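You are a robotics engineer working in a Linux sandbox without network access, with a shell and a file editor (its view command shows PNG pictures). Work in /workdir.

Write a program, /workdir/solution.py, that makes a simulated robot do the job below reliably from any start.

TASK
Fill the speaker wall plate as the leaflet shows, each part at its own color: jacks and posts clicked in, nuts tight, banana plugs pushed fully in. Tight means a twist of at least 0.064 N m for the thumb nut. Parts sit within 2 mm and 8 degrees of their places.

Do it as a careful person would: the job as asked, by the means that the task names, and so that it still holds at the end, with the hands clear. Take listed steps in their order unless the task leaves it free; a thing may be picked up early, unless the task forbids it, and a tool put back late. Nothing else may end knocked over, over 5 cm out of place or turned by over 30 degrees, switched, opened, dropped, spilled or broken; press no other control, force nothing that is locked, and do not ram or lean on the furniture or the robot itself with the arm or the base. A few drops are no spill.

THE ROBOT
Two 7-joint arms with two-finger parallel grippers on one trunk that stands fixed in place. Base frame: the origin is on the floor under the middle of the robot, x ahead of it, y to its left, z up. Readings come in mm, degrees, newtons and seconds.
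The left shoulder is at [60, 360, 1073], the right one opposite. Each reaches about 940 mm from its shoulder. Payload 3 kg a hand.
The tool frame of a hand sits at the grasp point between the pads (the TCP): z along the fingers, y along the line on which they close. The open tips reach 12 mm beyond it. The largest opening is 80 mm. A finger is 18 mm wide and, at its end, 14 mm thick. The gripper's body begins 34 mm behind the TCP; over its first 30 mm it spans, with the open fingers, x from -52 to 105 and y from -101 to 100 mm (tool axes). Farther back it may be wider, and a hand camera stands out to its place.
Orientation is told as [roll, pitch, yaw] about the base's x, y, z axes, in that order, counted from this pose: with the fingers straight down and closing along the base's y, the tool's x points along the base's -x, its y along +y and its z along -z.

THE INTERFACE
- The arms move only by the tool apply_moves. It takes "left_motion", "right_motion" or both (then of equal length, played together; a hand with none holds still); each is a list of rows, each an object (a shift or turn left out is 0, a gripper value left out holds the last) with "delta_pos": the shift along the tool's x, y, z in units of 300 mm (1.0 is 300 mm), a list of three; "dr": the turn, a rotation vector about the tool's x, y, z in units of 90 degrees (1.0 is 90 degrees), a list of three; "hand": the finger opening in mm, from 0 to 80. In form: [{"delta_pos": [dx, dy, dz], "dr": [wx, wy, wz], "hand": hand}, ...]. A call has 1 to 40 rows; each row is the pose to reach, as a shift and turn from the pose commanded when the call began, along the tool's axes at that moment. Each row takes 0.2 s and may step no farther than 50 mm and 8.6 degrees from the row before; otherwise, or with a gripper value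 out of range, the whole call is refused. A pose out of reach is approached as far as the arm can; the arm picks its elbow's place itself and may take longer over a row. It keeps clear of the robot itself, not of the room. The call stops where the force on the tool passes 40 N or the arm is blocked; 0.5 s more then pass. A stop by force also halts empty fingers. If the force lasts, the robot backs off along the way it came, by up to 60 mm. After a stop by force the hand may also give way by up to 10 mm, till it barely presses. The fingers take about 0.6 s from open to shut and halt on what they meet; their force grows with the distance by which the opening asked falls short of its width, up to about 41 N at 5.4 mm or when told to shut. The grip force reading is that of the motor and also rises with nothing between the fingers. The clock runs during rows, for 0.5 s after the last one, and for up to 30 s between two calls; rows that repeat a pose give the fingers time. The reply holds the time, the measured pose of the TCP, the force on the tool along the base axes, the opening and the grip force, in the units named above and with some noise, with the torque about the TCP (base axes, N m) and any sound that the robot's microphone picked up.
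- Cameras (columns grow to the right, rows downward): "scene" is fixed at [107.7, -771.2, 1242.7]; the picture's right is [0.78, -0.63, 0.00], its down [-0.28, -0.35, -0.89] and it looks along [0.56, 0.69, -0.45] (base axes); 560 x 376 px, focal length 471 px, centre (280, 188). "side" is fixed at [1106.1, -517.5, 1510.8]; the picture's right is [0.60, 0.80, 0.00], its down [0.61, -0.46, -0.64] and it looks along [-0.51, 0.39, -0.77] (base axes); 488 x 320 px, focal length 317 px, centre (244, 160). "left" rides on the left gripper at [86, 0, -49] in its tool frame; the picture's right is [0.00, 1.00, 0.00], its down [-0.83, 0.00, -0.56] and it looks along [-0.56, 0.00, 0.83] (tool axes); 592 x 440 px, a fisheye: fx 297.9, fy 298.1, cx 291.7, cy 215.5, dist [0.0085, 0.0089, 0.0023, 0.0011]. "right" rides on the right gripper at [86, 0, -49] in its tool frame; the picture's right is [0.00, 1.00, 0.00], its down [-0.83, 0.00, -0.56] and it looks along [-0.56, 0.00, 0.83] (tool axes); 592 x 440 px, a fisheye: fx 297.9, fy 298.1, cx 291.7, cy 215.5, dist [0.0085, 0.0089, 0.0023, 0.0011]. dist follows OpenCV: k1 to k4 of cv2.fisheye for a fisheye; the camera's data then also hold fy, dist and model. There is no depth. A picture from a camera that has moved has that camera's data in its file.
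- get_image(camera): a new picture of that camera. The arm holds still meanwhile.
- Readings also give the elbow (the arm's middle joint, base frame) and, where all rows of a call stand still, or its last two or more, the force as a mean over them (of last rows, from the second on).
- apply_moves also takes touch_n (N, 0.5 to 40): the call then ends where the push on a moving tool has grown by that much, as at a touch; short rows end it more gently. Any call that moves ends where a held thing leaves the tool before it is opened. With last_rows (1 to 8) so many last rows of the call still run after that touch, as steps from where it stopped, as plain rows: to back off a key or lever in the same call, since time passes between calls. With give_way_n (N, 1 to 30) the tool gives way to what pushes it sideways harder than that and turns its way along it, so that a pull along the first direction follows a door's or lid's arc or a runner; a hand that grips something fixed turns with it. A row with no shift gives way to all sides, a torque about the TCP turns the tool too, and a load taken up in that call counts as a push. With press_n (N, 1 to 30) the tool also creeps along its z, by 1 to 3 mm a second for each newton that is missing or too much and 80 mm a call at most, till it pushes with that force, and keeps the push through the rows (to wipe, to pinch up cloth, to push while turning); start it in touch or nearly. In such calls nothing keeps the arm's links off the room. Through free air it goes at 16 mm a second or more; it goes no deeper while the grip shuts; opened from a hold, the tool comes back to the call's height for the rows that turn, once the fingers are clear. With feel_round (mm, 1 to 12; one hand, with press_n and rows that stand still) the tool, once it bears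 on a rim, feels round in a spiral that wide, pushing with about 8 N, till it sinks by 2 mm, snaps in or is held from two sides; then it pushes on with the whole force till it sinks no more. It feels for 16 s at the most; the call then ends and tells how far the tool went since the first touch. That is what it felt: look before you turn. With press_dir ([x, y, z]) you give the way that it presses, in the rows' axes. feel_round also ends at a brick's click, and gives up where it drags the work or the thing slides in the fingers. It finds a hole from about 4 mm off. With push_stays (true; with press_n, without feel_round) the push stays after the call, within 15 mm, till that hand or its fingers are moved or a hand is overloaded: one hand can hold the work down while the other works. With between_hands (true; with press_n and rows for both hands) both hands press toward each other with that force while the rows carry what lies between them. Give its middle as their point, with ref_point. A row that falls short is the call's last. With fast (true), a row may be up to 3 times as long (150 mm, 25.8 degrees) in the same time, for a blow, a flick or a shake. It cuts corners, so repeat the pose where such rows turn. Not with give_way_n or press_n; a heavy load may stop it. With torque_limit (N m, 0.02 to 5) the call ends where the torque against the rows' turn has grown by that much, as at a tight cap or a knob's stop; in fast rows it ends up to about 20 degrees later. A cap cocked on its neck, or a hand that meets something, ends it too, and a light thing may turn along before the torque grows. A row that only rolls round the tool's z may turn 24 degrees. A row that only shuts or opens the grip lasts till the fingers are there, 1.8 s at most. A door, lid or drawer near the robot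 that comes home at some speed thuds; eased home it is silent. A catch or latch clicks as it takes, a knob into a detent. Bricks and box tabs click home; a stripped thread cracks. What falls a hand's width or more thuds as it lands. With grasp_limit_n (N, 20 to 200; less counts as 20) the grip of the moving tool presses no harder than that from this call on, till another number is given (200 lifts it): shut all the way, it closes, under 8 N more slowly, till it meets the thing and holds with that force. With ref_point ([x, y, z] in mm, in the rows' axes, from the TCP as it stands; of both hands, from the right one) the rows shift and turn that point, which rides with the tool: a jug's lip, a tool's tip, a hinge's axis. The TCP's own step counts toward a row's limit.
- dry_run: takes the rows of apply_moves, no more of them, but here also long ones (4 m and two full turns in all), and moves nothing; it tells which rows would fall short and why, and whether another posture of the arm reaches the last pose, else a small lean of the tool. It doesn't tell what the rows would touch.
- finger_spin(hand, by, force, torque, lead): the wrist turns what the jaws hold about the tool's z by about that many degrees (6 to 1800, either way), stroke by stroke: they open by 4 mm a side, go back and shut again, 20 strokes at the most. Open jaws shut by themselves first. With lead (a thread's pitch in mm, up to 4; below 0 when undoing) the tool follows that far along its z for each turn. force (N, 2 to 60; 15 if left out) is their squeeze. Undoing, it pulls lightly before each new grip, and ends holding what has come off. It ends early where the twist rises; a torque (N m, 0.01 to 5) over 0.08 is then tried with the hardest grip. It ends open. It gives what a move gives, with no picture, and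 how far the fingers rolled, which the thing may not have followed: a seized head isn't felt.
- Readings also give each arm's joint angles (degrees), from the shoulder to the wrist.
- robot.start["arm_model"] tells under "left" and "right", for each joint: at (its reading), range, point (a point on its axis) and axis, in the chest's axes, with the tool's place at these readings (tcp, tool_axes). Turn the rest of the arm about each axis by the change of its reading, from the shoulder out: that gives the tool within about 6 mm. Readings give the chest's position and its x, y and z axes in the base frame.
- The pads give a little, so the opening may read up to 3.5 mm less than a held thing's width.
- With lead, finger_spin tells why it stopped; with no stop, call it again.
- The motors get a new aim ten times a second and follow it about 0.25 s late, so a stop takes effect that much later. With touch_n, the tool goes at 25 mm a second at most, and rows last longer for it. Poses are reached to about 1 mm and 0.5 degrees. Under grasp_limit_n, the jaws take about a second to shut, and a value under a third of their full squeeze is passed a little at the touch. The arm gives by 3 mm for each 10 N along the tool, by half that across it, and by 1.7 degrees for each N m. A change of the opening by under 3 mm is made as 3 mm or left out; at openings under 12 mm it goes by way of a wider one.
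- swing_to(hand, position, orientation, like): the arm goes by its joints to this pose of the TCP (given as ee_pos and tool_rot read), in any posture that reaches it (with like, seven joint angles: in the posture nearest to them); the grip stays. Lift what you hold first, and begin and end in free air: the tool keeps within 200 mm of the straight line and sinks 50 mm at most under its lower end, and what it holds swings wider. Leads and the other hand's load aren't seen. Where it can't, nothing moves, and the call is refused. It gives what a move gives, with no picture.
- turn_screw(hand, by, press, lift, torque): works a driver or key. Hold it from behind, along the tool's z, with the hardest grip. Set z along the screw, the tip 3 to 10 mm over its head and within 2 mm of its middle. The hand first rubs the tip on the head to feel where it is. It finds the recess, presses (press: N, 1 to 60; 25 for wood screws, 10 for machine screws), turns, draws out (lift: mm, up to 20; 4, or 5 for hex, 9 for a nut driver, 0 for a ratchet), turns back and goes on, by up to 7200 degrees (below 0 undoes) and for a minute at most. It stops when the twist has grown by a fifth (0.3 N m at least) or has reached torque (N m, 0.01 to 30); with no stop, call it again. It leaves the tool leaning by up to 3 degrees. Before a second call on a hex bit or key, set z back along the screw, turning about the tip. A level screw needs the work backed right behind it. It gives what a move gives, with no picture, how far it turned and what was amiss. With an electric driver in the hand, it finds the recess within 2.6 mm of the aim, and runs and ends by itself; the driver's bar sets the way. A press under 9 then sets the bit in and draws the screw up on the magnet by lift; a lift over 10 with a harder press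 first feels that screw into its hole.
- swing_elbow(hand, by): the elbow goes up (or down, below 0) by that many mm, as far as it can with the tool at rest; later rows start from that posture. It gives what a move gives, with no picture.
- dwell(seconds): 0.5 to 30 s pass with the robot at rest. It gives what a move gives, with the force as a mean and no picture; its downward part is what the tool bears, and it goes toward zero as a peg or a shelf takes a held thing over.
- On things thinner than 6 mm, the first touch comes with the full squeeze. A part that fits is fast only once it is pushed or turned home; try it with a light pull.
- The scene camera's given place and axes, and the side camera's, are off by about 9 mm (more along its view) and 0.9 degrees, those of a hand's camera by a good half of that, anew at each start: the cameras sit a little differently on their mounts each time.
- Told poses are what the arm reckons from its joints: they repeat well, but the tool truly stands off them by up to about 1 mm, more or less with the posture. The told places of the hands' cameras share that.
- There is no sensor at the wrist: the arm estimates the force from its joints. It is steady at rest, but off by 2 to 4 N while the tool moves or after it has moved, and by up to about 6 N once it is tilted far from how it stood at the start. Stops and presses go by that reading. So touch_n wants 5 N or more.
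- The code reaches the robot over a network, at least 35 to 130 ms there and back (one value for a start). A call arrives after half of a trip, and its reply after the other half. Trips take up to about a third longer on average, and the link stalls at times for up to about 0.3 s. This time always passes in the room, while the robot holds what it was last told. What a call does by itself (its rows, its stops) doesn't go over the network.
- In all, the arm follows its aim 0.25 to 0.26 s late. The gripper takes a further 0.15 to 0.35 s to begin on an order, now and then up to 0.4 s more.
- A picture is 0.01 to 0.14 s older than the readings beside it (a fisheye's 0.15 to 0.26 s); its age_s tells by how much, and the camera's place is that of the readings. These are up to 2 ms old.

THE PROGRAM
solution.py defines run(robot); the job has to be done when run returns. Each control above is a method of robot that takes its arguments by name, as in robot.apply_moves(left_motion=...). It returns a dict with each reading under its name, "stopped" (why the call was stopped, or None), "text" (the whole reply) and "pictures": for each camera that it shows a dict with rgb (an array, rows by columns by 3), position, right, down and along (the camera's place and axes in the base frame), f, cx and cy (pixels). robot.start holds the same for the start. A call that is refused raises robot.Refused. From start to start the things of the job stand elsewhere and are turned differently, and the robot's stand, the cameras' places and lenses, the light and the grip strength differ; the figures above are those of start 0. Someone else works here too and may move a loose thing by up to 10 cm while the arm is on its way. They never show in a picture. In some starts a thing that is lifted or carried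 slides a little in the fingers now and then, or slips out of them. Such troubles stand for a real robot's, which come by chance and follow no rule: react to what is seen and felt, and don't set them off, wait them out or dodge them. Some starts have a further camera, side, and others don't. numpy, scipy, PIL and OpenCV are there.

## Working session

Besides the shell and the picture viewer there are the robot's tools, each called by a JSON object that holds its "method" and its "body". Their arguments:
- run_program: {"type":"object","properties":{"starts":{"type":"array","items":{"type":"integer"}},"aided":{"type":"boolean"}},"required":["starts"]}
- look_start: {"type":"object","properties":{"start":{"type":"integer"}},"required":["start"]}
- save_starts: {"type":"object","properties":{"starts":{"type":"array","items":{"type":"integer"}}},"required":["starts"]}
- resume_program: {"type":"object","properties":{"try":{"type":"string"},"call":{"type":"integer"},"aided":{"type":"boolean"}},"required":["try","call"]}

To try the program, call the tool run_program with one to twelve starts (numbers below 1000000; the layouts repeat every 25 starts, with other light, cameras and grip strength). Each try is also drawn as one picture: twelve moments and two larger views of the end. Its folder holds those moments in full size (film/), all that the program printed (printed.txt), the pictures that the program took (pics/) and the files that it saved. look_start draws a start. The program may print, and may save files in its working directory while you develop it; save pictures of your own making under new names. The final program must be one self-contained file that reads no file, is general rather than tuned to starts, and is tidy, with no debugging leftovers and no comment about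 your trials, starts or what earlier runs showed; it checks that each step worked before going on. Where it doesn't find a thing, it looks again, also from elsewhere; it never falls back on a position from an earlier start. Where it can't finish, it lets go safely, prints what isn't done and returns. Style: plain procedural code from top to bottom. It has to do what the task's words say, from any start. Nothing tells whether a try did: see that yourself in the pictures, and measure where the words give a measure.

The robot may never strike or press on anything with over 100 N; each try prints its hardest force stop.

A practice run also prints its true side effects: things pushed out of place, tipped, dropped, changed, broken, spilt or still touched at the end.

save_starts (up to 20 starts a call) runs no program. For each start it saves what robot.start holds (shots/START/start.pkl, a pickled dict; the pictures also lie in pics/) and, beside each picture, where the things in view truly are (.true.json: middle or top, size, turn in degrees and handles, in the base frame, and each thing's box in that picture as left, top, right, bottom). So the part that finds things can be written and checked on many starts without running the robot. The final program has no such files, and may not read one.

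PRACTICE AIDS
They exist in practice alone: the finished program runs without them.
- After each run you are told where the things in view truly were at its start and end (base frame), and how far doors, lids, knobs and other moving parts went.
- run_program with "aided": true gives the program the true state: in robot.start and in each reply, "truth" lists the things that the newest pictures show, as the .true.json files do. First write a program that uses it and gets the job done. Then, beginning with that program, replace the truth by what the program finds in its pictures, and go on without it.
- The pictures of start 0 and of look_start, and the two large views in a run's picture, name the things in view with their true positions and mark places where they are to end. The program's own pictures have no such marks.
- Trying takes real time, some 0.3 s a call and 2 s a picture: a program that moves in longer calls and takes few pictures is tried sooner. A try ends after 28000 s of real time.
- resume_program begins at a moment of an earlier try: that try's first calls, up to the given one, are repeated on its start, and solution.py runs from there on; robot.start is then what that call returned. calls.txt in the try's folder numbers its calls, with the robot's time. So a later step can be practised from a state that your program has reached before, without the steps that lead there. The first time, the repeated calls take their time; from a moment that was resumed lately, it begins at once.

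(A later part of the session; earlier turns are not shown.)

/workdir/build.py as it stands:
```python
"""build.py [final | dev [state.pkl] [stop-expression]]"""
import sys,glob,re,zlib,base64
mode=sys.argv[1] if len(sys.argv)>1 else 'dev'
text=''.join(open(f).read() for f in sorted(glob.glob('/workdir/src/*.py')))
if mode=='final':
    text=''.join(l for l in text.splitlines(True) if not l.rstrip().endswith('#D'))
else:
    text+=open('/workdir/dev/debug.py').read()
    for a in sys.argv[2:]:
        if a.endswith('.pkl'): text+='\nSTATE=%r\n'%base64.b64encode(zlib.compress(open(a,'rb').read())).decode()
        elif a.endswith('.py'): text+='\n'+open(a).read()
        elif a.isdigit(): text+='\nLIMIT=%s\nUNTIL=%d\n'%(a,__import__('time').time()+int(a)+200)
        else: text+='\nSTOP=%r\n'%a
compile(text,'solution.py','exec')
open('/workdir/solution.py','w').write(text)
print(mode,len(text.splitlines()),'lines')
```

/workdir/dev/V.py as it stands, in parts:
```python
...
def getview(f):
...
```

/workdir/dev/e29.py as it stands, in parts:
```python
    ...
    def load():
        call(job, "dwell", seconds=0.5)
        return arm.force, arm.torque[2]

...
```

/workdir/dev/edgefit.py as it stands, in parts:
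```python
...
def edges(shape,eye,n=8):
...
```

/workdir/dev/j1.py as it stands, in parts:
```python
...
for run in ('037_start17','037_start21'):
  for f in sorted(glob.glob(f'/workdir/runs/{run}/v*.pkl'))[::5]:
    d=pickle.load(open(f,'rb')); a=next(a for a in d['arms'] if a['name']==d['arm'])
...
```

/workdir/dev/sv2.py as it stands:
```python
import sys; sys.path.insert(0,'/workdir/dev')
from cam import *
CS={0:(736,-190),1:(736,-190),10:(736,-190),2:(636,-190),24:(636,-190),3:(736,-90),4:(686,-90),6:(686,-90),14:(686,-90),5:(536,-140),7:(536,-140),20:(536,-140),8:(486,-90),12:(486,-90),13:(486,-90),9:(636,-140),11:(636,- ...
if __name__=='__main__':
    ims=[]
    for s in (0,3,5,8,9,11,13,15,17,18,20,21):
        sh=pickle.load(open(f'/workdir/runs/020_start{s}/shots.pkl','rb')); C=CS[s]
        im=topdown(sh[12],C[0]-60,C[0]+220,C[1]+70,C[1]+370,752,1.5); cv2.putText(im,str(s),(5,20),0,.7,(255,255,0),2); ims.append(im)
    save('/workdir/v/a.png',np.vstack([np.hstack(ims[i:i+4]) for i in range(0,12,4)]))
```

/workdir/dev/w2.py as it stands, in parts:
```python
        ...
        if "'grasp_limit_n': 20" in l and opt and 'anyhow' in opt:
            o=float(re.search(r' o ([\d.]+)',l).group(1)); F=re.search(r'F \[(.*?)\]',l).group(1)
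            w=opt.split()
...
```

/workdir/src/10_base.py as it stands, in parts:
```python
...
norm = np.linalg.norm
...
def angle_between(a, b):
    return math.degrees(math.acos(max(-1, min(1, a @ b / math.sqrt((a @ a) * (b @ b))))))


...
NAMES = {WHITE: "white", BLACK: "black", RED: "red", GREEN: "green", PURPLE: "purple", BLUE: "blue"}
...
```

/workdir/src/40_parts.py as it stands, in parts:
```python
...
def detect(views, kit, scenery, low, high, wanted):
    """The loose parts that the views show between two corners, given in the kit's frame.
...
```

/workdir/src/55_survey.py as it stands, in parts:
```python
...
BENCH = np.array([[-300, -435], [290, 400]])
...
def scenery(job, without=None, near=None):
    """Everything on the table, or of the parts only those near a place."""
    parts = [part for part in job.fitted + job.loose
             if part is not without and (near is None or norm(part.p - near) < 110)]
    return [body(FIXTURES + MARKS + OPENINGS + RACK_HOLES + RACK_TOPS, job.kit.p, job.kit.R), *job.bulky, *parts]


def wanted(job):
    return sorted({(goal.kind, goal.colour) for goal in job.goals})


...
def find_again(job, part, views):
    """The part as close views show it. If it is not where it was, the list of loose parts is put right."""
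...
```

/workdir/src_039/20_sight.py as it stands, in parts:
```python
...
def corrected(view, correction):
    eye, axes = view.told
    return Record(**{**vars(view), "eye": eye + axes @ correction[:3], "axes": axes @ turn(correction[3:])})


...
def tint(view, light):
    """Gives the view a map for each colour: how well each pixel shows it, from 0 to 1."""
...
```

```bash
cd /workdir; cat src/80_fit.py src/90_run.py; cat dev/debug.py
```

```text
# ------------------------------------------------------------------ putting parts in

TIGHT = 0.064  # N m
TIGHT_MARGIN = 0.05  # the reading is noisy, so a nut's twists have to pass TIGHT by this much in all


def sight_kit(job, arm, view):
    """The kit's pose as this arm reckons it in its present posture."""
    screens = job.fitted + ([carried(arm.held, arm.p, arm.R)] if arm.held else [])
    marks = fit_marks(view, job.kit, (5, 3, 2, 1.5), (1.5, 1.5, 0.4, 0.05, 0.05, 0.15), screens)
    note(job, "marks %.2f" % marks.match, marks.p - job.kit.p, turn_of(marks.R @ job.kit.R.T))  #D
    if marks.match < 0.3:
        job.lost_plate = True
        raise Setback("the plate's marks are not where they were")
    return marks


def lower_into(job, arm, seat, R, entry, inside):
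    """Lowers the held part to the pose seat, R, feeling for the opening if need be. Gives how high it stays."""
    def descend():
        touch_down(job, arm, seated[2] - 6, seated[2] + inside)
        check_hold(job, arm)

    def height():
        return (arm.p + arm.R @ arm.held.p - seat)[2]

    tool = R @ arm.held.R.T
    seated = seat - tool @ arm.held.p
    home_in(job, arm, seated + (entry + 2.5) * Z, tool)
    descend()
    note(job, "lowered %.1f" % height(), level(arm.p + arm.R @ arm.held.p - seat))  #D
    if height() > inside:
        play(job, arm, [arm.aim] * 3, press_n=6, feel_round=3, press_dir=(-Z @ arm.aim[1]).tolist())
        descend()
        note(job, "felt %.1f" % height(), level(arm.p + arm.R @ arm.held.p - seat))  #D
    return height()


def roomy(job, arm, options, opening):
    """The first of the tool's poses that leaves room around the hand and that the arm can get to."""
    return next((option for option in sorted(options, key=lambda option: option.cost)
                 if clearance(option.p, option.R, opening, obstacles(job), job.kit.p[2]) > 0
                 and can_travel(job, arm, option.p, option.R)), None)


def new_goal(kind, colour, hole, part=None):
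    return Record(kind=kind, colour=colour, hole=hole, part=part, found_empty=False, clicked=False)


def note_in(job, goal):
    goal.part = part_at(goal.kind, goal.colour, seat_of(job.kit, goal), job.kit.R)
    job.fitted.append(goal.part)


def note_out(job, goal):
    job.fitted = [part for part in job.fitted if part is not goal.part]
    goal.part = None


def note_missing(job, goal):
    note_out(job, goal)
    goal.found_empty = job.stale = True


def put_in(job, arm):
    """Puts the held part into one of its holes, pushes it home if the hold allows, and lets go."""
    name, kind = arm.held.kind, KINDS[arm.held.kind]
    options = [Record(goal=goal, p=option.p + kind.rest * Z, R=option.R, yaw=option.yaw,
                      cost=option.cost + job.doubt * job.chance.random())
               for goal in open_goals(job, arm.held) for option in seatings(job, arm, arm.held, seat_of(job.kit, goal))]
    option = roomy(job, arm, options, arm.opening + 4)
    if not option:
        arm.held.then = "move"
        raise Setback(f"the {name} cannot be put in as it is held")
    goal = job.working = option.goal
    goal.found_empty = False
    travel(job, arm, option.p + (kind.entry + 18) * Z, option.R)
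    view = look(job, arm)
    sight_held(job, arm, view)
    kit = sight_kit(job, arm, view)
    R = turn((option.yaw + heading(kit.R[:, 0])) * Z)
    height = lower_into(job, arm, seat_of(kit, goal), R, kind.entry, kind.inside)
    if height > kind.inside:
        raise Setback(f"the {name} stays {height:.0f} mm above its place")
    if name == "post":
        click(job, arm, name, kind.rest + 1, 22)
        goal.clicked = True
    if name == "plug":
        check_posts(job)
    let_go(job, arm)
    note_in(job, goal)
    lift(job, arm, 28)


def click(job, arm, name, way, force):
    """Pushes down, harder if need be, till a snap is heard."""
    for more in (0, 5):
        heard = len(job.sounds)
        push(job, arm, way, force + more)
        if job.sounds[heard:][-1:] == ["snap"]:
            return
    raise Setback(f"the {name} did not click")


def post_is_loose(job):
    return job.sounds[-1:] == ["pop"]


def check_posts(job):
    if post_is_loose(job):
        raise Setback("a post was heard to come loose")


# ------------------------------------------------------------------ making parts fast

def hover_over(job, goal, height, opening):
    """Takes a hand upright over a hole. Gives the arm, and the tool point at this height over the seat."""
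    p = seat_of(job.kit, goal) + height * Z
    for arm in sorted(job.arms, key=lambda arm: arm.parked + strain(arm, p, oriented(heading(p - arm.shoulder))) / 3):
        poses = [oriented(heading(job.kit.R[:, 0]) + yaw) for yaw in range(0, 360, 15)]
        options = [Record(p=p, R=R, cost=strain(arm, p, R) + 0.02 * turn_between(R, arm.R)) for R in poses]
        option = roomy(job, arm, [option for option in options if option.cost < math.inf], opening)
        if option:
            travel(job, arm, p + 25 * Z, option.R, opening)
            return arm, seat_of(sight_kit(job, arm, look(job, arm)), goal) + height * Z
    raise Setback(f"neither hand gets to the {goal.kind}")


def feel_top(job, goal):
    """Touches the part's top with shut finger tips. Gives the arm, its aim at the seated top, and the excess."""
    kind = KINDS[goal.kind]
    arm, p = hover_over(job, goal, overhang(goal.part.solids, -Z) + TIP + kind.rest + 1.5, 0)
    p = p - (kind.rest + 1.5) * Z
    home_in(job, arm, p + (kind.entry + 5) * Z, arm.aim[1])
    touch_down(job, arm, p[2] - 6, p[2] + kind.rest + 1.5, 5)
    excess = arm.p[2] - p[2]
    note(job, "top of", goal.kind, "%.1f" % excess)  #D
    if not -2.5 < excess < kind.entry - 3:
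        note_missing(job, goal)
        raise Setback(f"the top of the {goal.kind} is {excess:.0f} mm from where it belongs")
    return arm, p, excess


def rolling(p, R, angle, step):
    """Poses that turn the tool about its own axis; angles above 0 tighten."""
    count = math.ceil(abs(angle) / step + 1e-6)
    return [(p, R @ turn(angle * i / count * Z)) for i in range(count + 1)]


def rub_down(job, arm, p, height):
    """Spins the nut on with shut finger tips that rest lightly on it. Gives the height that they end at.

    Rubbing it bears far less on the post than a grip that is a little off its axis would.
    """
    above, on = p + (height + 4) * Z, p + (height - 1.4) * Z
    for sweep in (240, 180, 120):
        back = rolling(above, arm.aim[1], twist_of(arm, *arm.aim) - middle_twist(arm) - sweep / 2, 23)
        forth = rolling(on, back[-1][1], sweep, 23)
        path = back[:1] + back + forth[:1] + forth + forth[-1:]
        if can_play(job, arm, path):
            play(job, arm, path, 0)
            note(job, "rubbed %.1f" % (arm.p[2] - p[2]), level(arm.p - p))  #D
            return arm.p[2] - p[2]
    raise Setback(f"the {arm.name} wrist cannot roll over the nut")


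def run_down(job, arm, p, height):
    """Rubs the nut down its thread till it sinks no more. Gives the height that it ends at."""
    heights = [math.inf, math.inf, height]
    for _ in range(15):
        heights.append(rub_down(job, arm, p, heights[-1]))
        check_posts(job)
        if heights[-4] - heights[-1] < 0.4 or (heights[-1] < 0.5 and heights[-2] - heights[-1] < 0.15):
            break
    return heights[-1]


def twist_nut(job, arm, p, start, force):
    """Gives the nut a short turn between the finger tips, from the wrist's twist start on.

    Gives the twist with which it resisted, and the tool point that centres the fingers on it better.
    """
    def torque():
        call(job, "dwell", seconds=1.0)
        return arm.torque[2]

    R = oriented(heading(p - arm.shoulder) + start)
    home_in(job, arm, p, R)
    free, heard = arm.force, len(job.sounds)
    grip(job, arm, 0, force)
    if arm.opening < 13:
        grip(job, arm, 25)
        note_missing(job, job.working)
        raise Setback("there is no nut between the fingers")
    relief = np.clip((arm.force - free) @ R[:, 1] / 6, -0.7, 0.7) * R[:, 1]
    play(job, arm, rolling(arm.aim[0] + relief, arm.aim[1], 16, 3))
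    turning = torque()
    grip(job, arm, 25)
    twist = turning - torque()
    note(job, "twist %.2f" % twist, start, force, level(arm.p - p), relief, job.sounds[heard:])  #D
    check_posts(job)
    return 0 if job.sounds[heard:] else twist, p + relief  # a post that pops and snaps back spoils the reading


def tighten(job, goal):
    """Runs the nut down its thread, and twists it till it resists hard enough.

    The pads get a purchase on the nut only where they meet its ridges, so each grip is taken at another angle.
    """
    arm, p, excess = feel_top(job, goal)
    surplus = 0
    for force, first in ((20, 0), (26, 4), (32, 2), (32, 5)):
        excess = run_down(job, arm, p, excess)
        lift(job, arm, 6)
        play(job, arm, rolling(*arm.aim, twist_of(arm, *arm.aim) - first, 23), 25)
        hold = p + (excess - 4.2) * Z
        for start in range(first, 30, 8):
            twist, hold = twist_nut(job, arm, hold, start, force)
            surplus += max(0, twist - TIGHT)
            if surplus > TIGHT_MARGIN:
                lift(job, arm, 25)
                return
        lift(job, arm, 12)
    raise Setback("the nut does not come tight")


def stack_at(job, hole):
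    """The parts in and over one of the plate's holes, from the bottom up."""
    return [part for part in job.fitted if norm(((part.p - job.kit.p) @ job.kit.R)[:2] - hole) < 5]


def click_post(job, hole):
    """Takes the post in this hole by its collar, raises it a little and pushes it home."""
    stack = stack_at(job, hole)
    job.fitted = [part for part in job.fitted if all(part is not each for each in stack)]
    try:
        arm, p = hover_over(job, new_goal("post", None, hole), TIP + 2.8, 26)
    finally:
        job.fitted += stack
    reach_for(job, arm, p)
    grip(job, arm, 0, 20)
    grip(job, arm, 0)
    try:
        lift(job, arm, 6)
        shift(job, arm, -10 * Z, 1.5, touch_n=6)
        click(job, arm, "post", 3, 22)
    finally:
        grip(job, arm, 26)
    lift(job, arm, 60)


def press_home(job, goal):
    """Feels whether the part is down as far as it goes, and pushes it there if it is not."""
    arm, p, excess = feel_top(job, goal)
    allowed = 1.2 + (KINDS["post"].rest if goal.kind == "post" else 0)
    if goal.kind == "jack" and excess > 2:
        click(job, arm, goal.kind, excess, 24)
    elif excess > allowed:
        push(job, arm, excess, 12)
    excess = arm.p[2] - p[2]
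    note(job, "pressed to %.1f" % excess)  #D
    lift(job, arm, 20)
    if excess > allowed + 0.8:
        raise Setback(f"the {goal.kind} stays {excess:.0f} mm above its place")


def fasten(job, goal):
    """Finishes what a part needs once it is in its hole."""
    job.working = goal
    if goal.kind == "nut":
        tighten(job, goal)
    elif not goal.clicked:
        press_home(job, goal)
        if goal.kind == "post":
            click_post(job, goal.hole)
    check_posts(job)
    job.goals = [each for each in job.goals if each is not goal]


def unplug(job, goal):
    arm, p = hover_over(job, goal, KINDS["plug"].neck + TIP, 24)
    reach_for(job, arm, p)
    close_on(job, arm, placed(goal.part, p - (KINDS["plug"].neck + TIP) * Z, job.kit.R), "top", 12.4, "move")
    note_out(job, goal)
    lift(job, arm, 45)


def mend_post(job):
    """Clicks a post in again, unless it snaps back once the hands are off it. A plug has to come out for that."""
    goal = job.working
    for arm in job.arms:
        park(job, arm)
    if post_is_loose(job) and goal.kind == "plug" and goal.part:
        unplug(job, goal)
    elif post_is_loose(job):
        if job.goals[0].kind == "plug":  # the grip may turn the nut
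            job.goals.insert(0, new_goal("nut", goal.colour, goal.hole, stack_at(job, goal.hole)[-1]))
        click_post(job, goal.hole)


# ------------------------------------------------------------------ the job

PATIENCE = 36  # how many steps one part may take


def new_job(robot):
    arms = [Record(name=name, held=None, parked=False, correction=np.zeros(6), light=np.array([1.0, 1, 1, 0, 0, 0]),
                   shoulder=np.add(robot.start["chest position"], robot.start["arm_model"][name]["point"][0]))
            for name in ("left", "right")]
    job = Record(robot=robot, arms=arms, sounds=[], kit=None, table=None, lost_plate=True, stale=True, surveys=0,
                 edges=None, bulky=[], loose=[], fitted=[], goals=None, working=None, failures=[], doubt=0,
                 chance=np.random.default_rng(0))
    job.calls, job.reply = 0, robot.start  #D
    take_readings(job, robot.start)
    for arm in arms:
        arm.aim = arm.p, arm.R
    return job


def get_bearings(job):
    """Finds the plate, reads off what goes where, and looks for the parts."""
    find_plate(job)
    views = measure_plate(job)
    job.lost_plate = False
    if job.goals is None:
        jacks, poles = read_colours(views, job.kit)
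        places = {"jack": zip(jacks, JACK_HOLES), "bushing": zip([WHITE] * 4, POST_HOLES)}
        job.goals = [new_goal(kind, colour, hole)
                     for kind in KINDS for colour, hole in places.get(kind, zip(poles, POST_HOLES))]
        note(job, "colours", jacks, poles)  #D
    survey(job, views)


def due_parts(job):
    return [part for part in job.loose if part.kind == job.goals[0].kind and open_goals(job, part)]


def next_step(job):
    """Does the one thing that is due now."""
    holder = next((arm for arm in job.arms if arm.held), None)
    if holder:
        check_hold(job, holder)
        then = "move" if post_is_loose(job) or job.lost_plate else holder.held.then
        return {"fit": put_in, "hand over": hand_over, "move": set_down}[then](job, holder)
    if job.lost_plate:
        return get_bearings(job)
    for arm in job.arms:
        straighten(job, arm)
    if post_is_loose(job):
        return mend_post(job)
    for part in due_parts(job):
        for goal in open_goals(job, part):
            if norm(level(part.p - seat_of(job.kit, goal))) < 6 and not goal.part and not goal.found_empty:
                job.loose = [each for each in job.loose if each is not part]
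                note_in(job, goal)  # it may have fallen into its hole, which a touch will tell
    for goal in job.goals:
        if goal.part:
            return fasten(job, goal)
    if due_parts(job) and not job.stale:
        return take(job, due_parts(job))
    survey(job)
    if not due_parts(job):
        due = [goal for goal in job.goals if goal.kind == job.goals[0].kind]
        goal = due[job.surveys % len(due)]
        note_in(job, goal)  # it may sit in its hole unseen
        raise Setback(f"no loose {NAMES[goal.colour]} {goal.kind} is to be seen")


def clear_hands(job):
    for arm in job.arms:
        for step in ([set_down] if arm.held else []) + [park]:
            try:
                step(job, arm)
            except (Setback, job.robot.Refused) as setback:
                print(setback)


def run(robot):
    job = new_job(robot)
    job = restored(job)  #D
    steps, setbacks, fewest = 0, 0, math.inf
    while job.goals != [] and steps < PATIENCE:
        steps += 1
        note_step(job)  #D
        try:
            next_step(job)
        except (Setback, robot.Refused) as setback:
            print(setback)
            note(job, "SETBACK", setback)  #D
            setbacks += 1
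            for arm in job.arms:
                if arm.held and setbacks % 3 == 0:
                    arm.held.then = "move"
        if job.goals is not None and len(job.goals) < fewest:
            steps, setbacks, fewest = 0, 0, len(job.goals)
        job.doubt = 3 * setbacks + max(0, steps - 7)
    if job.kit:
        clear_hands(job)
    if job.goals is None:
        print("Not done: the plate could not be measured.")
    for goal in job.goals or ():
        print(f"Not done: the {NAMES[goal.colour]} {goal.kind} at {goal.hole}.")
    note_end(job)  #D


import time as _time, pickle as _pickle, base64 as _b64, traceback as _tb
np.set_printoptions(precision=2, suppress=True, linewidth=220)
_LOG = []
_T0 = _time.time()
_VIEWS = []
STATE = None
STOP = None
LIMIT = 3000


def note(job, *words):
    if not _LOG:
        _LOG.append(open("log.txt", "w"))
        print("began", _T0, file=_LOG[0])
    print(job.calls, "t%.0f/%.0f" % (job.reply.get("clock", 0), _time.time() - _T0), *words, file=_LOG[0], flush=True)


def note_move(job, arm, piece, opening, limits):
    r = job.reply
    extra = [l[:170] for l in r["text"].split("\n") if not l.startswith(("clock", "left_", "right_", "chest", "left joints", "right joints"))]
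    note(job, "  mv", arm.name[0], len(piece), np.round(arm.p, 1), "e", np.round(arm.p - piece[-1][0], 1), "%.1f" % norm(turn_of(arm.R @ piece[-1][1].T)),
         "F", r[arm.name + "_contact_force"], "o", arm.opening, {k: v for k, v in limits.items() if k != "press_dir"} or "", extra or "")


def _flat(thing):
    return {k: v for k, v in vars(thing).items() if k not in ("skin", "solids", "rivals")}


def note_view(job, arm, picture, view):
    truth = _LAST.get("truth")
    job.truth = truth
    _pickle.dump(dict(picture=picture, arm=arm.name, correction=arm.correction, light=arm.light, truth=truth, kit=(job.kit.p, job.kit.R) if job.kit else None,
                      arms=[dict(name=a.name, p=a.p, R=a.R, opening=a.opening, parked=a.parked, held=_flat(a.held) if a.held else None) for a in job.arms],
                      fitted=[_flat(p) for p in job.fitted], loose=[_flat(p) for p in job.loose], bulky=job.bulky,
                      joints=job.reply[arm.name + "_joint angles"]), open("v%04d.pkl" % job.calls, "wb"))


_LAST = {}
_CENTRE = {"post": 0.5, "nut": 8.6, "bushing": 0.95, "plug": 6.5, "jack": 0}


def _vs_truth(job, part):
    c = part.p + part.R[:, 2] * _CENTRE[part.kind]
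    near = [t for t in (getattr(job, "truth", None) or []) if part.kind in t["name"] and norm(c - t["centre"]) < 30]
    if not near:
        return ""
    t = min(near, key=lambda t: norm(c - t["centre"]))
    return "| true off %s tilt %s yaw %s" % (np.round(np.array(t["centre"]) - c, 1), t["tilt"], wrap(t["yaw"] + 180))


def note_parts(job, tag, parts):
    for p in parts:
        note(job, tag, NAMES[p.colour], p.kind, np.round((p.p - job.kit.p) @ job.kit.R, 1), "tilt %.0f head %.0f" % (angle_between(Z, p.R[:, 2]), heading(p.R[:, 2] if abs(p.R[2, 2]) < .9 else p.R[:, 0])),
             "share %.2f match %.2f" % (p.share, p.match), _vs_truth(job, p) if tag != "survey" else "")


def note_option(job, o):
    if o:
        note(job, "option", o.arm.name, NAMES[o.part.colour], o.part.kind, o.style, o.then, np.round(o.p), "lean %.0f twist %.0f open %.0f/%.0f cost %.1f room %.0f" % (
            angle_between(-Z, o.R[:, 2]), twist_of(o.arm, o.p, o.R), o.opening, o.width, o.cost, o.room))


def note_held(job, holder, view, seen):
    new = relative(seen, holder.p, holder.R)
    note(job, "held", seen.kind, "match %.2f" % seen.match, "shift", new.p - holder.held.p, "turn", turn_of(new.R @ holder.held.R.T), "tilt %.0f" % angle_between(Z, seen.R[:, 2]), _vs_truth(job, seen))


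def note_step(job):
    robot, job.robot = job.robot, None
    reply, job.reply = job.reply, {k: v for k, v in job.reply.items() if k != "pictures"}
    for p in job.loose + job.fitted + [a.held for a in job.arms if a.held]:
        vars(p).pop("rivals", None)
    _pickle.dump(job, open("s%04d.pkl" % job.calls, "wb"))
    job.robot = robot
    note(job, "STEP goals", len(job.goals or ()), "held", [a.held and (a.held.kind, a.held.then) for a in job.arms])
    if STOP and eval(STOP):
        raise SystemExit("stopped for debugging")


def note_end(job):
    note(job, "END", job.goals and len(job.goals))


class _Spy:
    def __init__(self, robot):
        self._robot = robot

    def __getattr__(self, name):
        thing = getattr(self._robot, name)
        if name in ("apply_moves", "get_image", "dry_run", "dwell") and (_time.time() - _T0 > LIMIT or _time.time() > UNTIL):
            raise SystemExit("stopped by the real-time guard")
        if name != "get_image":
            return thing

        def spy(**arguments):
            reply = thing(**arguments)
            truth = reply.get("truth")
            _LAST["truth"] = truth.get("things", truth) if isinstance(truth, dict) else truth
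            return reply
        return spy


def restored(job):
    robot = job.robot
    if STATE:
        job = _pickle.loads(__import__("zlib").decompress(_b64.b64decode(STATE)))
    job.robot = _Spy(robot)
    return job


_run = run


def run(robot):
    try:
        if STATE:
            globals()["new_job"] = lambda robot: Record(robot=robot)
        _run(robot)
    except SystemExit as e:
        print(e)
    except Exception:
        print(_tb.format_exc()[-1500:])
```

```bash
cd /workdir; cat dev/T.py; cat dev/t20.py; cat dev/lg; ls runs | tail -25; ls runs/039_start112 | head -30; nproc; free -g
```

```text
import sys,pickle,time,glob; sys.path.insert(0,'/workdir/dev')
from sv2 import CS
from cam import save
def load(*names):
    g=sys._getframe(1).f_globals
    for f in sorted(glob.glob('/workdir/src/*.py')):
        if not names or any(f.split('/')[-1].startswith(n) for n in names): exec(compile(open(f).read(),f,'exec'),g)
    g['np'].set_printoptions(precision=2,suppress=True,linewidth=200)
S12=(0,3,5,8,9,11,13,15,17,18,20,21)
def shots(s): return pickle.load(open(f'/workdir/runs/020_start{s}/shots.pkl','rb'))
def truth(s): return pickle.load(open(f'/workdir/runs/020_start{s}/start.pkl','rb'))['truth']
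def sheet(ims,w,f='/workdir/v/a.png'):
    import numpy as np
    ims=list(ims)
    while len(ims)%w: ims.append(ims[0]*0)
    save(f,np.vstack([np.hstack(ims[i:i+w]) for i in range(0,len(ims),w)]))
from T import *
import numpy as np,cv2
ims=[shots(s)[i]['rgb'] for s in (5,18) for i in (4,5)]
from PIL import Image
for s in (5,8): ims.append(cv2.resize(np.array(Image.open(f'/workdir/shots/{s}/pics/000_scene.png').convert('RGB')),(592,440)))
sheet(ims,3)
#!/bin/bash
# lg RUN FROM TO
awk -v a=$2 -v b=$3 '$1+0>=a && $1+0<=b' /workdir/runs/$1/log.txt | sed -e "s/the force on the tool changed[^']*//; s/the commanded pose[^']*//; s/'grasp_limit_n': /G/; s/'touch_n': /T/; s/  */ /g; s/stopped in row \([0-9]*\) ([a-z]* hand): /stop\1 /" | cut -c1-${4:-170}
036_start13
036_start17
036_start18
037_start0
037_start13
037_start17
037_start18
037_start21
037_start22
037_start4
037_start5
038_start15
038_start21
038_start22
038_start9
039_start101
039_start102
039_start107
039_start110
039_start112
039_start114
039_start116
039_start119
039_start123
039_start124
calls.txt
film
film.png
log.txt
pics
printed.txt
s0000.pkl
s0052.pkl
s0064.pkl
s0074.pkl
s0084.pkl
s0095.pkl
s0106.pkl
s0116.pkl
s0124.pkl
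s0135.pkl
s0140.pkl
s0152.pkl
s0163.pkl
s0172.pkl
s0181.pkl
s0193.pkl
s0201.pkl
s0208.pkl
s0219.pkl
s0226.pkl
s0235.pkl
s0246.pkl
s0255.pkl
s0262.pkl
2
               total        used        free      shared  buff/cache   available
Mem:               3           0           3           0           0           3
Swap:              0           0           0
```

```bash
cd /workdir; dev/lg 039_start112 700 740 230 | head -70
```

```text
700 t1214/1880 fits [(np.float64(0.43), array([ 0.1, -0.3, -0. ])), (np.float64(0.45), array([-0.3, -0.3, 1.1])), (np.float64(0.23), array([ 0.2, -0.2, 5.3]))]
700 t1214/1880 held plug match 0.43 shift [ 0.05 -0.28 -0.03] turn [ 0.21 -0.99 0. ] tilt 1 | true off [-0.4 -0.1 -0.6] tilt 0 yaw 130.0
700 t1214/1880 marks 0.94 [ 0.04 -0.19 -0.29] [ 0. -0. 0.03]
701 t1215/1882 mv r 2 [511.2 -37.4 870.9] e [ 0.7 0. -1. ] 0.4 F [-0.9, -2.2, 1.3] o 11.8 
702 t1216/1883 mv r 2 [510.6 -37.2 871.2] e [ 0.1 0.2 -0.2] 0.3 F [-0.8, -2.6, 1.8] o 11.8 
703 t1220/1891 mv r 19 [511.1 -36.9 848.9] e [0.5 0.4 5.9] 0.1 F [-1.6, -1.2, -0.5] o 11.8 {T6} ["stop18 's line, as far along as the tool got"]
703 t1220/1891 lowered 0.0 [0.53 0.61 0. ]
704 t1222/1893 mv r 1 [510.9 -38. 849.1] e [-0.2 -1.1 0.2] 0.1 F [-1.4, -1.4, 0.4] o 20.0 {G200} 
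705 t1223/1894 mv r 3 [511. -37.9 876.2] e [-0.1 -1. -0.7] 0.1 F [0.3, -0.7, 0.2] o 20.0 
705 t1223/1894 STEP goals 3 held [None, None]
707 t1224/1895 mv r 2 [510.2 -38. 890.9] e [-0. -0.3 0. ] 0.2 F [-0.1, -1.5, 0.9] o 0.0 
708 t1224/1896 marks 0.93 [-0.11 -0.09 -0.19] [ 0. -0. -0.]
709 t1226/1897 mv r 2 [510. -38. 890.] e [-0.1 -0.2 0.3] 0.1 F [-0.3, -1.5, 1.4] o 0.0 
710 t1230/1903 mv r 20 [510. -37.6 863.4] e [-0.1 0.3 2.5] 0.1 F [0.8, -1.5, 0.6] o 0.0 {T5} ["stop20 's line, as far along as the tool got"]
710 t1230/1903 top of plug -0.8
711 t1232/1904 mv r 3 [510. -37.5 883.2] e [ 0. 0.1 -0.2] 0.1 F [0.5, -0.3, 1.5] o 0.0 
711 t1232/1904 STEP goals 2 held [None, None]
712 t1232/1904 option right black plug top fit [ 510. -271. 790.] lean 0 twist 4 open 25/13 cost 1.0 room 12
713 t1235/1907 mv r 11 [ 510. -270.7 926.2] e [-0.5 -0.1 1. ] 0.2 F [0.1, -0.5, 1.2] o 25.2 
715 t1236/1909 mv r 3 [ 510.1 -270.8 855.8] e [-0.4 -0.2 0.6] 0.2 F [0.8, -0.5, 2.5] o 25.2 
716 t1236/1911 again black plug [ 16.6 -183. 25.5] tilt 90 head 14 share 0.52 match 0.19 | true off [1.3 0.2 0.9] tilt 0 yaw 90.0
716 t1236/1911 again black plug [ 25.1 -180.9 20. ] tilt 0 head -0 share 0.52 match 0.68 | true off [-0.8 -0.4 -0.1] tilt 0 yaw 90.0
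717 t1236/1912 option right black plug foot hand over [ 508. -271. 774.] lean 0 twist 2 open 24/12 cost 30.4 room 14
718 t1238/1913 mv r 3 [ 507.8 -271.1 803.9] e [-0.4 0.2 -0.5] 0.3 F [-0.7, -0.4, 0.2] o 25.2 
719 t1240/1916 mv r 8 [ 508.5 -271.4 774.9] e [ 0.3 -0.1 0.5] 0.1 F [-0.4, -0.4, 0.8] o 25.2 {T8} 
720 t1242/1917 mv r 1 [ 508.4 -271.4 774.9] e [ 0.2 -0.1 0.5] 0.1 F [-0.3, -0.4, 0.8] o 12.6 {G20} 
721 t1243/1918 mv r 1 [ 508.4 -271.4 775. ] e [ 0.2 -0.1 0.6] 0.1 F [-0.3, -0.4, 0.8] o 12.6 {G200} 
722 t1244/1920 mv r 4 [ 507.7 -271.5 819.9] e [-0.5 -0.2 0.5] 0.1 F [-0.5, -2.1, 0.0] o 12.6 
722 t1244/1920 STEP goals 2 held [None, ('plug', 'hand over')]
723 t1249/1927 mv r 21 [400.2 -0.4 891.7] e [ 0.2 -0.4 -0.4] 0.3 F [0.3, -3.5, -0.3] o 12.6 
724 t1252/1931 mv l 12 [539.3 129.7 941.1] e [-0.7 -0.3 0.5] 0.1 F [0.4, -0.5, 1.7] o 25.9 
725 t1255/1935 mv l 12 [400.4 61.1 941.2] e [0.2 0.1 0.4] 0.1 F [0.3, -1.4, 0.6] o 25.9 
726 t1255/1938 fits [(np.float64(0.14), array([-0. , 0.2, 0.3])), (np.float64(0.17), array([ 0.1, -0.2, 1.2])), (np.float64(0.06), array([0.2, 0.8, 4.5]))]
726 t1255/1938 held plug match 0.17 shift [ 0.06 -0.21 1.24] turn [ 0. -1.07 -0.03] tilt 44 | true off [-0.4 -0.3 2.2] tilt 45 yaw 170.0
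727 t1257/1940 mv l 2 [400.9 36.9 916.6] e [0.6 0.1 0.8] 0.3 F [-1.3, -1.6, 1.3] o 25.9 
728 t1259/1943 mv l 7 [399.8 23.2 900.6] e [-0.5 0.2 -0.7] 0.2 F [-1.6, -0.4, 1.0] o 25.9 {T8} 
729 t1261/1945 mv l 1 [399.9 23.1 900.7] e [-0.4 0.1 -0.6] 0.2 F [-1.5, -0.2, 0.8] o 0.0 {G20} 
730 t1262/1946 mv l 1 [399.9 23.1 900.7] e [-0.4 0.1 -0.6] 0.2 F [-1.5, -0.3, 0.9] o 25.9 {G200} 
731 t1263/1948 mv l 3 [399.9 61. 941.5] e [-0.4 0. 0.4] 0.2 F [-0.6, -1.2, 1.3] o 25.9 
731 t1263/1948 SETBACK the fingers closed to 0 mm on a plug of 12 mm
731 t1263/1948 STEP goals 2 held [None, ('plug', 'hand over')]
732 t1266/1952 mv l 13 [ 378.8 489.8 1000.1] e [-1.2 -0.2 -0.5] 0.2 F [-0.2, -2.3, 2.5] o 25.9 
733 t1267/1953 mv r 2 [400. 0. 891.9] e [ 0. 0. -0.2] 0.3 F [-0.1, -1.7, -0.4] o 12.6 
734 t1270/1957 mv l 12 [540.5 130.7 939.7] e [ 0.5 0.7 -0.9] 0.2 F [0.2, -0.9, 1.4] o 25.9 
735 t1273/1960 mv l 12 [400.7 61.7 940.9] e [0.5 0.1 0.3] 0.4 F [-0.2, -1.2, 0.1] o 25.9 
736 t1273/1962 fits [(np.float64(0.23), array([ 0.1, 0.5, -0.3])), (np.float64(0.07), array([0.1, 0.2, 1.2])), (np.float64(0.05), array([-0. , 0.1, 5.7]))]
736 t1273/1962 held plug match 0.23 shift [ 0.08 0.47 -0.3 ] turn [ 0. -0.24 -0.02] tilt 44 | true off [ 0.3 -0.2 1.8] tilt 45 yaw 170.0
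737 t1275/1963 mv l 2 [400.2 36.3 915.7] e [ 0.5 -0.6 -0.3] 0.3 F [-1.7, -0.9, 0.2] o 25.9 
738 t1277/1966 mv l 7 [399.6 23.5 902. ] e [-0.1 0.5 0.4] 0.2 F [-1.5, -1.5, 1.0] o 25.9 {T8} 
739 t1278/1968 mv l 1 [399.7 23.3 901.9] e [0. 0.3 0.3] 0.3 F [-1.1, -1.4, 0.6] o 0.0 {G20} 
740 t1280/1969 mv l 1 [399.6 23.3 901.9] e [-0.1 0.3 0.3] 0.3 F [-1.1, -1.4, 0.5] o 25.9 {G200} 
```

```bash
cd /workdir/dev; cat > r2.py <<'EOF'
from V import *
import re,sys,os
def cases(run):
    L=open(f'/workdir/runs/{run}/log.txt').read().split('\n')
    out=[];state=None;opt=None
    for l in L:
        m=re.match(r'(\d+) t\S+ (.*)',l)
        if not m: continue
        n,t=int(m[1]),m[2]
        if t.startswith('STEP'): state=n;opt=None;cur=None
        elif t.startswith('option') and opt is None:
            w=t.split(); opt=(w[2],w[3],np.array([float(x) for x in re.search(r'\[(.*?)\]',t)[1].split()])); cur=[state,opt,[],None]; out.append(cur)
        elif t.startswith('again') and cur: cur[2].append(t); cur[3]=n
    return [c for c in out if c[3]]
for run in sys.argv[1:]:
    vs=sorted(int(f[1:5]) for f in os.listdir(f'/workdir/runs/{run}') if f[0]=='v' and f.endswith('pkl'))
    for state,opt,old,n in cases(run):
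        job=pickle.load(open(f'/workdir/runs/{run}/s{state:04d}.pkl','rb'))
        views=[getview(f'/workdir/runs/{run}/v{k:04d}.pkl') for k in vs if state<k<=n][-2:]
        part=min((p for p in job.loose if p.kind==opt[1] and NAMES[p.colour]==opt[0]),key=lambda p:norm(p.p-opt[2]))
        new=[]
        def note_parts(job,tag,parts):
            for p in parts: new.append("%s %s %s tilt %.0f share %.2f match %.2f"%(NAMES[p.colour],p.kind,np.round((p.p-job.kit.p)@job.kit.R,1),angle_between(Z,p.R[:,2]),p.share,p.match))
        try: find_again(job,part,views)
        except Setback as e: pass
        o=[re.sub(r' head \S+','',x[6:].split(' |')[0]).strip() for x in old]
        if o!=new: print(run,n,'\n  OLD',o,'\n  NEW',new,flush=True)
    print(run,'done',flush=True)
EOF
(time timeout 400 python3 r2.py 039_start112 039_start101 039_start102 039_start107 039_start110 > r2a.log 2>&1 &  timeout 400 python3 r2.py 039_start114 039_start116 039_start119 039_start123 039_start124 > r2b.log 2>&1; wait); cat r2a.log r2b.log | cut -c1-420
```

```text
Traceback (most recent call last):
  File "/workdir/dev/r2.py", line 24, in <module>
    try: find_again(job,part,views)
         ~~~~~~~~~~^^^^^^^^^^^^^^^^
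  File "/workdir/src/55_survey.py", line 156, in find_again
    note_parts(job, "again", found)  #D
    ^^^^^^^^^^
NameError: name 'note_parts' is not defined. Did you mean: 'due_parts'?
Traceback (most recent call last):
  File "/workdir/dev/r2.py", line 24, in <module>
    try: find_again(job,part,views)
         ~~~~~~~~~~^^^^^^^^^^^^^^^^
  File "/workdir/src/55_survey.py", line 156, in find_again
    note_parts(job, "again", found)  #D
    ^^^^^^^^^^
NameError: name 'note_parts' is not defined. Did you mean: 'due_parts'?
real	0m1.888s
user	0m1.422s
sys	0m0.255s
```

```bash
cd /workdir/dev; sed -i 's/^        try: find_again(job,part,views)/        find_again.__globals__["note_parts"]=note_parts\n        try: find_again(job,part,views)/' r2.py
(time timeout 400 python3 r2.py 039_start112 039_start101 039_start102 039_start107 039_start110 > r2a.log 2>&1 &  timeout 400 python3 r2.py 039_start114 039_start116 039_start119 039_start123 039_start124 > r2b.log 2>&1; wait); cat r2a.log r2b.log | cut -c1-420
```

```text
039_start112 716 
  OLD ['black plug [  16.6 -183.    25.5] tilt 90 share 0.52 match 0.19', 'black plug [  25.1 -180.9   20. ] tilt 0 share 0.52 match 0.68'] 
  NEW ['black plug [  25.1 -180.9   20. ] tilt 0 share 0.52 match 0.68']
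039_start112 done
039_start101 done
039_start102 done
039_start107 done
039_start110 done
039_start114 done
039_start116 done
039_start119 done
039_start123 done
039_start124 done
real	0m42.962s
user	0m41.274s
sys	0m1.101s
```

```bash
cd /workdir/dev; cat > r3.py <<'EOF'
from V import *
import re,sys,os
for run in sys.argv[1:]:
    D=f'/workdir/runs/{run}'
    ss=sorted(int(f[1:5]) for f in os.listdir(D) if f[0]=='s' and f.endswith('pkl') and f[1].isdigit())
    vs=sorted(int(f[1:5]) for f in os.listdir(D) if f[0]=='v' and f.endswith('pkl'))
    job=pickle.load(open(f'{D}/s{ss[1]:04d}.pkl','rb'))
    views=[]
    for k in vs:
        if k>ss[1]: break
        v=getview(f'{D}/v{k:04d}.pkl'); a=next(a for a in job.arms if a.name==v.arm.name)
        views.append(tint(corrected(v,a.correction),a.light))
    old=job.loose; job.loose=[]
    low, high = np.maximum(job.edges[0] - 5, BENCH[0]), np.minimum(job.edges[1] + 5, BENCH[1])
    t=time.time(); new=detect(views,job.kit,scenery(job),low,high,wanted(job))
    d=lambda p:"%s %s %s tilt %.0f share %.2f match %.2f"%(NAMES[p.colour],p.kind,np.round((p.p-job.kit.p)@job.kit.R,0),angle_between(Z,p.R[:,2]),p.share,p.match)
    same=lambda a,b:a.kind==b.kind and a.colour==b.colour and norm(a.p-b.p)<3
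    print(run,len(old),len(new),'%.0fs'%(time.time()-t))
    for p in old:
        if not any(same(p,q) for q in new): print('   gone',d(p))
    for p in new:
        if not any(same(p,q) for q in old): print('   new ',d(p))
    for p in new:
        if p.share+p.match<0.8: print('   weak',d(p))
    sys.stdout.flush()
EOF
(time timeout 500 python3 r3.py 039_start112 039_start101 039_start102 039_start107 039_start110 037_start0 037_start13 037_start17 037_start18 > r2a.log 2>&1 &  timeout 500 python3 r3.py 039_start114 039_start116 039_start119 039_start123 039_start124 037_start21 037_start22 037_start4 037_start5 > r2b.log 2>&1; wait); cat r2a.log r2b.log | cut -c1-200
```

```text
039_start112 19 19 13s
039_start101 19 19 12s
039_start102 19 19 13s
039_start107 19 19 13s
039_start110 19 19 14s
037_start0 20 20 14s
037_start13 19 19 14s
037_start17 20 19 13s
   gone black post [ -3. 107.  10.] tilt 91 share -0.45 match 0.21
037_start18 19 19 15s
   weak black plug [  22. -181.   20.] tilt 1 share 0.29 match 0.48
039_start114 22 20 15s
   gone black post [ 36. 110.   9.] tilt 97 share 0.54 match 0.23
   gone black post [  3. 111.   8.] tilt 91 share -0.44 match 0.20
   weak white bushing [-230.  371.    6.] tilt 0 share 0.33 match 0.29
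039_start116 19 18 12s
   gone black post [  8. 113.   8.] tilt 101 share 0.04 match 0.11
039_start119 20 19 13s
   gone black post [ 18. 115.   7.] tilt 107 share 0.31 match 0.18
039_start123 19 19 14s
039_start124 20 20 15s
   weak black post [-11. 227.  22.] tilt 0 share 0.33 match 0.34
   weak black post [ 82. 251.   9.] tilt 79 share 0.21 match 0.28
037_start21 20 20 13s
   weak white bushing [-220.  362.   11.] tilt 90 share 0.38 match 0.36
037_start22 19 19 13s
037_start4 20 20 13s
037_start5 19 19 14s
real	2m29.447s
user	2m26.445s
sys	0m1.423s
```

```bash
cd /workdir; free -m; df -h /workdir | tail -1; du -sh runs; cat /sys/fs/cgroup/memory.max 2>/dev/null; grep -n "survey\|SETBACK" runs/039_start116/log.txt | cut -c1-150 | head -50
```

```text
               total        used        free      shared  buff/cache   available
Mem:            3984         365        2928          13         938        3619
Swap:              0           0           0
/dev/vda        252G  6.5G   75G   8% /
4.9G	runs
44:52 t84/210 survey green jack [126.7 166.5   9.9] tilt 79 head -48 share 0.86 match 0.43 
45:52 t84/210 survey red post [ 19.5 262.4   8.4] tilt 90 head 60 share 0.89 match 0.57 
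46:52 t84/210 survey white bushing [-107.5   39.2    6.1] tilt 0 head 0 share 0.90 match 0.60 
47:52 t84/210 survey white bushing [-162.8  -38.3    6.4] tilt 0 head 0 share 0.89 match 0.66 
48:52 t84/210 survey white bushing [ 20.1 190.1   6.3] tilt 0 head 0 share 0.87 match 0.48 
49:52 t84/210 survey red post [  7.9 132.3   8.8] tilt 90 head -37 share 0.90 match 0.46 
50:52 t84/210 survey blue jack [-70.7 129.4  17.3] tilt 0 head -13 share 0.74 match 0.50 
51:52 t84/210 survey red nut [-130.  -107.1   -0. ] tilt 0 head 0 share 0.78 match 0.70 
52:52 t84/210 survey black nut [ -43.5 -243.8   -0.3] tilt 0 head 0 share 0.72 match 0.60 
53:52 t84/210 survey red nut [ -38.5 -145.1   -0.6] tilt 0 head 0 share 0.77 match 0.61 
54:52 t84/210 survey black post [ 46.9 313.5   8.6] tilt 90 head -3 share 0.66 match 0.43 
55:52 t84/210 survey black post [-147.   203.5    8.3] tilt 90 head 87 share 0.65 match 0.56 
56:52 t84/210 survey purple jack [ 65.3 277.3  16.6] tilt 1 head -0 share 0.62 match 0.55 
57:52 t84/210 survey black nut [-200.8 -341.1   -0.3] tilt 0 head -0 share 0.60 match 0.50 
58:52 t84/210 survey red plug [  23.1 -318.8   20.6] tilt 1 head 0 share 0.62 match 0.48 
59:52 t84/210 survey red plug [  22.8 -227.4   20.3] tilt 0 head 0 share 0.56 match 0.54 
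60:52 t84/210 survey black plug [  23.1 -272.7   20.7] tilt 1 head 0 share 0.47 match 0.43 
61:52 t84/210 survey black post [  8.1 113.2   8.4] tilt 101 head 23 share 0.04 match 0.11 
62:52 t84/210 survey black plug [  22.7 -181.2   20.3] tilt 1 head 0 share 0.33 match 0.57 
67:57 t107/239 SETBACK the jack is not where it was
94:79 t142/305 SETBACK the jack stays 18 mm above its place
107:87 t159/336 SETBACK the jack stays 18 mm above its place
220:201 t325/618 survey red post [ 19.4 262.2   8.3] tilt 90 head 60 share 0.88 match 0.58 
221:201 t325/618 survey blue jack [-70.4 129.4  17.3] tilt 0 head -12 share 0.77 match 0.50 
222:201 t325/618 survey white bushing [ 20.4 189.6   6. ] tilt 0 head -0 share 0.87 match 0.44 
223:201 t325/618 survey white bushing [-108.    38.9    5.8] tilt 0 head 0 share 0.83 match 0.44 
224:201 t325/618 survey red post [  8.4 132.    8.4] tilt 90 head -37 share 0.90 match 0.58 
225:201 t325/618 survey white bushing [186.9 270.3   6. ] tilt 0 head 0 share 0.79 match 0.57 
226:201 t325/618 survey red nut [-131.  -107.3    0.1] tilt 0 head 0 share 0.80 match 0.65 
227:201 t325/618 survey white bushing [-163.4  -38.3    6. ] tilt 0 head 0 share 0.77 match 0.38 
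228:201 t325/618 survey red nut [ -39.  -143.9   -0.2] tilt 0 head 0 share 0.78 match 0.66 
229:201 t325/618 survey black post [-147.6  203.8    8.8] tilt 90 head 87 share 0.69 match 0.47 
230:201 t325/618 survey black nut [ -43.5 -243.2    0.1] tilt 0 head -0 share 0.71 match 0.62 
231:201 t325/618 survey black post [ 46.2 313.4   8.4] tilt 90 head -4 share 0.68 match 0.55 
232:201 t325/618 survey black nut [-201.5 -340.8    0.1] tilt 0 head 0 share 0.55 match 0.61 
233:201 t325/618 survey red plug [  22.9 -318.8   20.6] tilt 1 head 0 share 0.58 match 0.39 
234:201 t325/618 survey red plug [  22.5 -227.1   20.1] tilt 1 head 0 share 0.65 match 0.55 
235:201 t325/618 survey black plug [  21.7 -181.5   20.3] tilt 2 head 0 share 0.51 match 0.51 
236:201 t325/618 survey black plug [  22.5 -272.8   19.9] tilt 1 head 0 share 0.40 match 0.41 
237:201 t325/618 survey black post [ 10.3 107.5   9.5] tilt 101 head 47 share -0.34 match 0.15 
523:452 t736/1235 SETBACK the post is no longer between the fingers
543:487 t778/1320 survey red post [ 23.8 265.7   8.7] tilt 90 head 43 share 0.90 match 0.66 
544:487 t778/1320 survey red post [  8.7 132.3   8.5] tilt 90 head -37 share 0.87 match 0.53 
545:487 t778/1320 survey red nut [-130.4 -106.9    0.1] tilt 0 head 0 share 0.81 match 0.77 
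546:487 t778/1320 survey red nut [ -38.7 -144.8   -0. ] tilt 0 head 0 share 0.69 match 0.46 
547:487 t778/1320 survey black nut [ -43.3 -242.4   -0.1] tilt 0 head 0 share 0.67 match 0.44 
548:487 t778/1320 survey red plug [  23.  -226.1   20. ] tilt 1 head 0 share 0.71 match 0.61 
549:487 t778/1320 survey black nut [-200.5 -340.1    0.1] tilt 0 head 0 share 0.64 match 0.63 
550:487 t778/1320 survey red plug [  22.7 -318.2   19.4] tilt 1 head 0 share 0.68 match 0.53 
551:487 t778/1320 survey black plug [  23.1 -272.1   19.9] tilt 0 head 0 share 0.57 match 0.61 
```

```bash
cd /workdir; cp -r src src_040; python3 build.py dev 'job.doubt>=24' 4500
```

```text
dev 2119 lines
```

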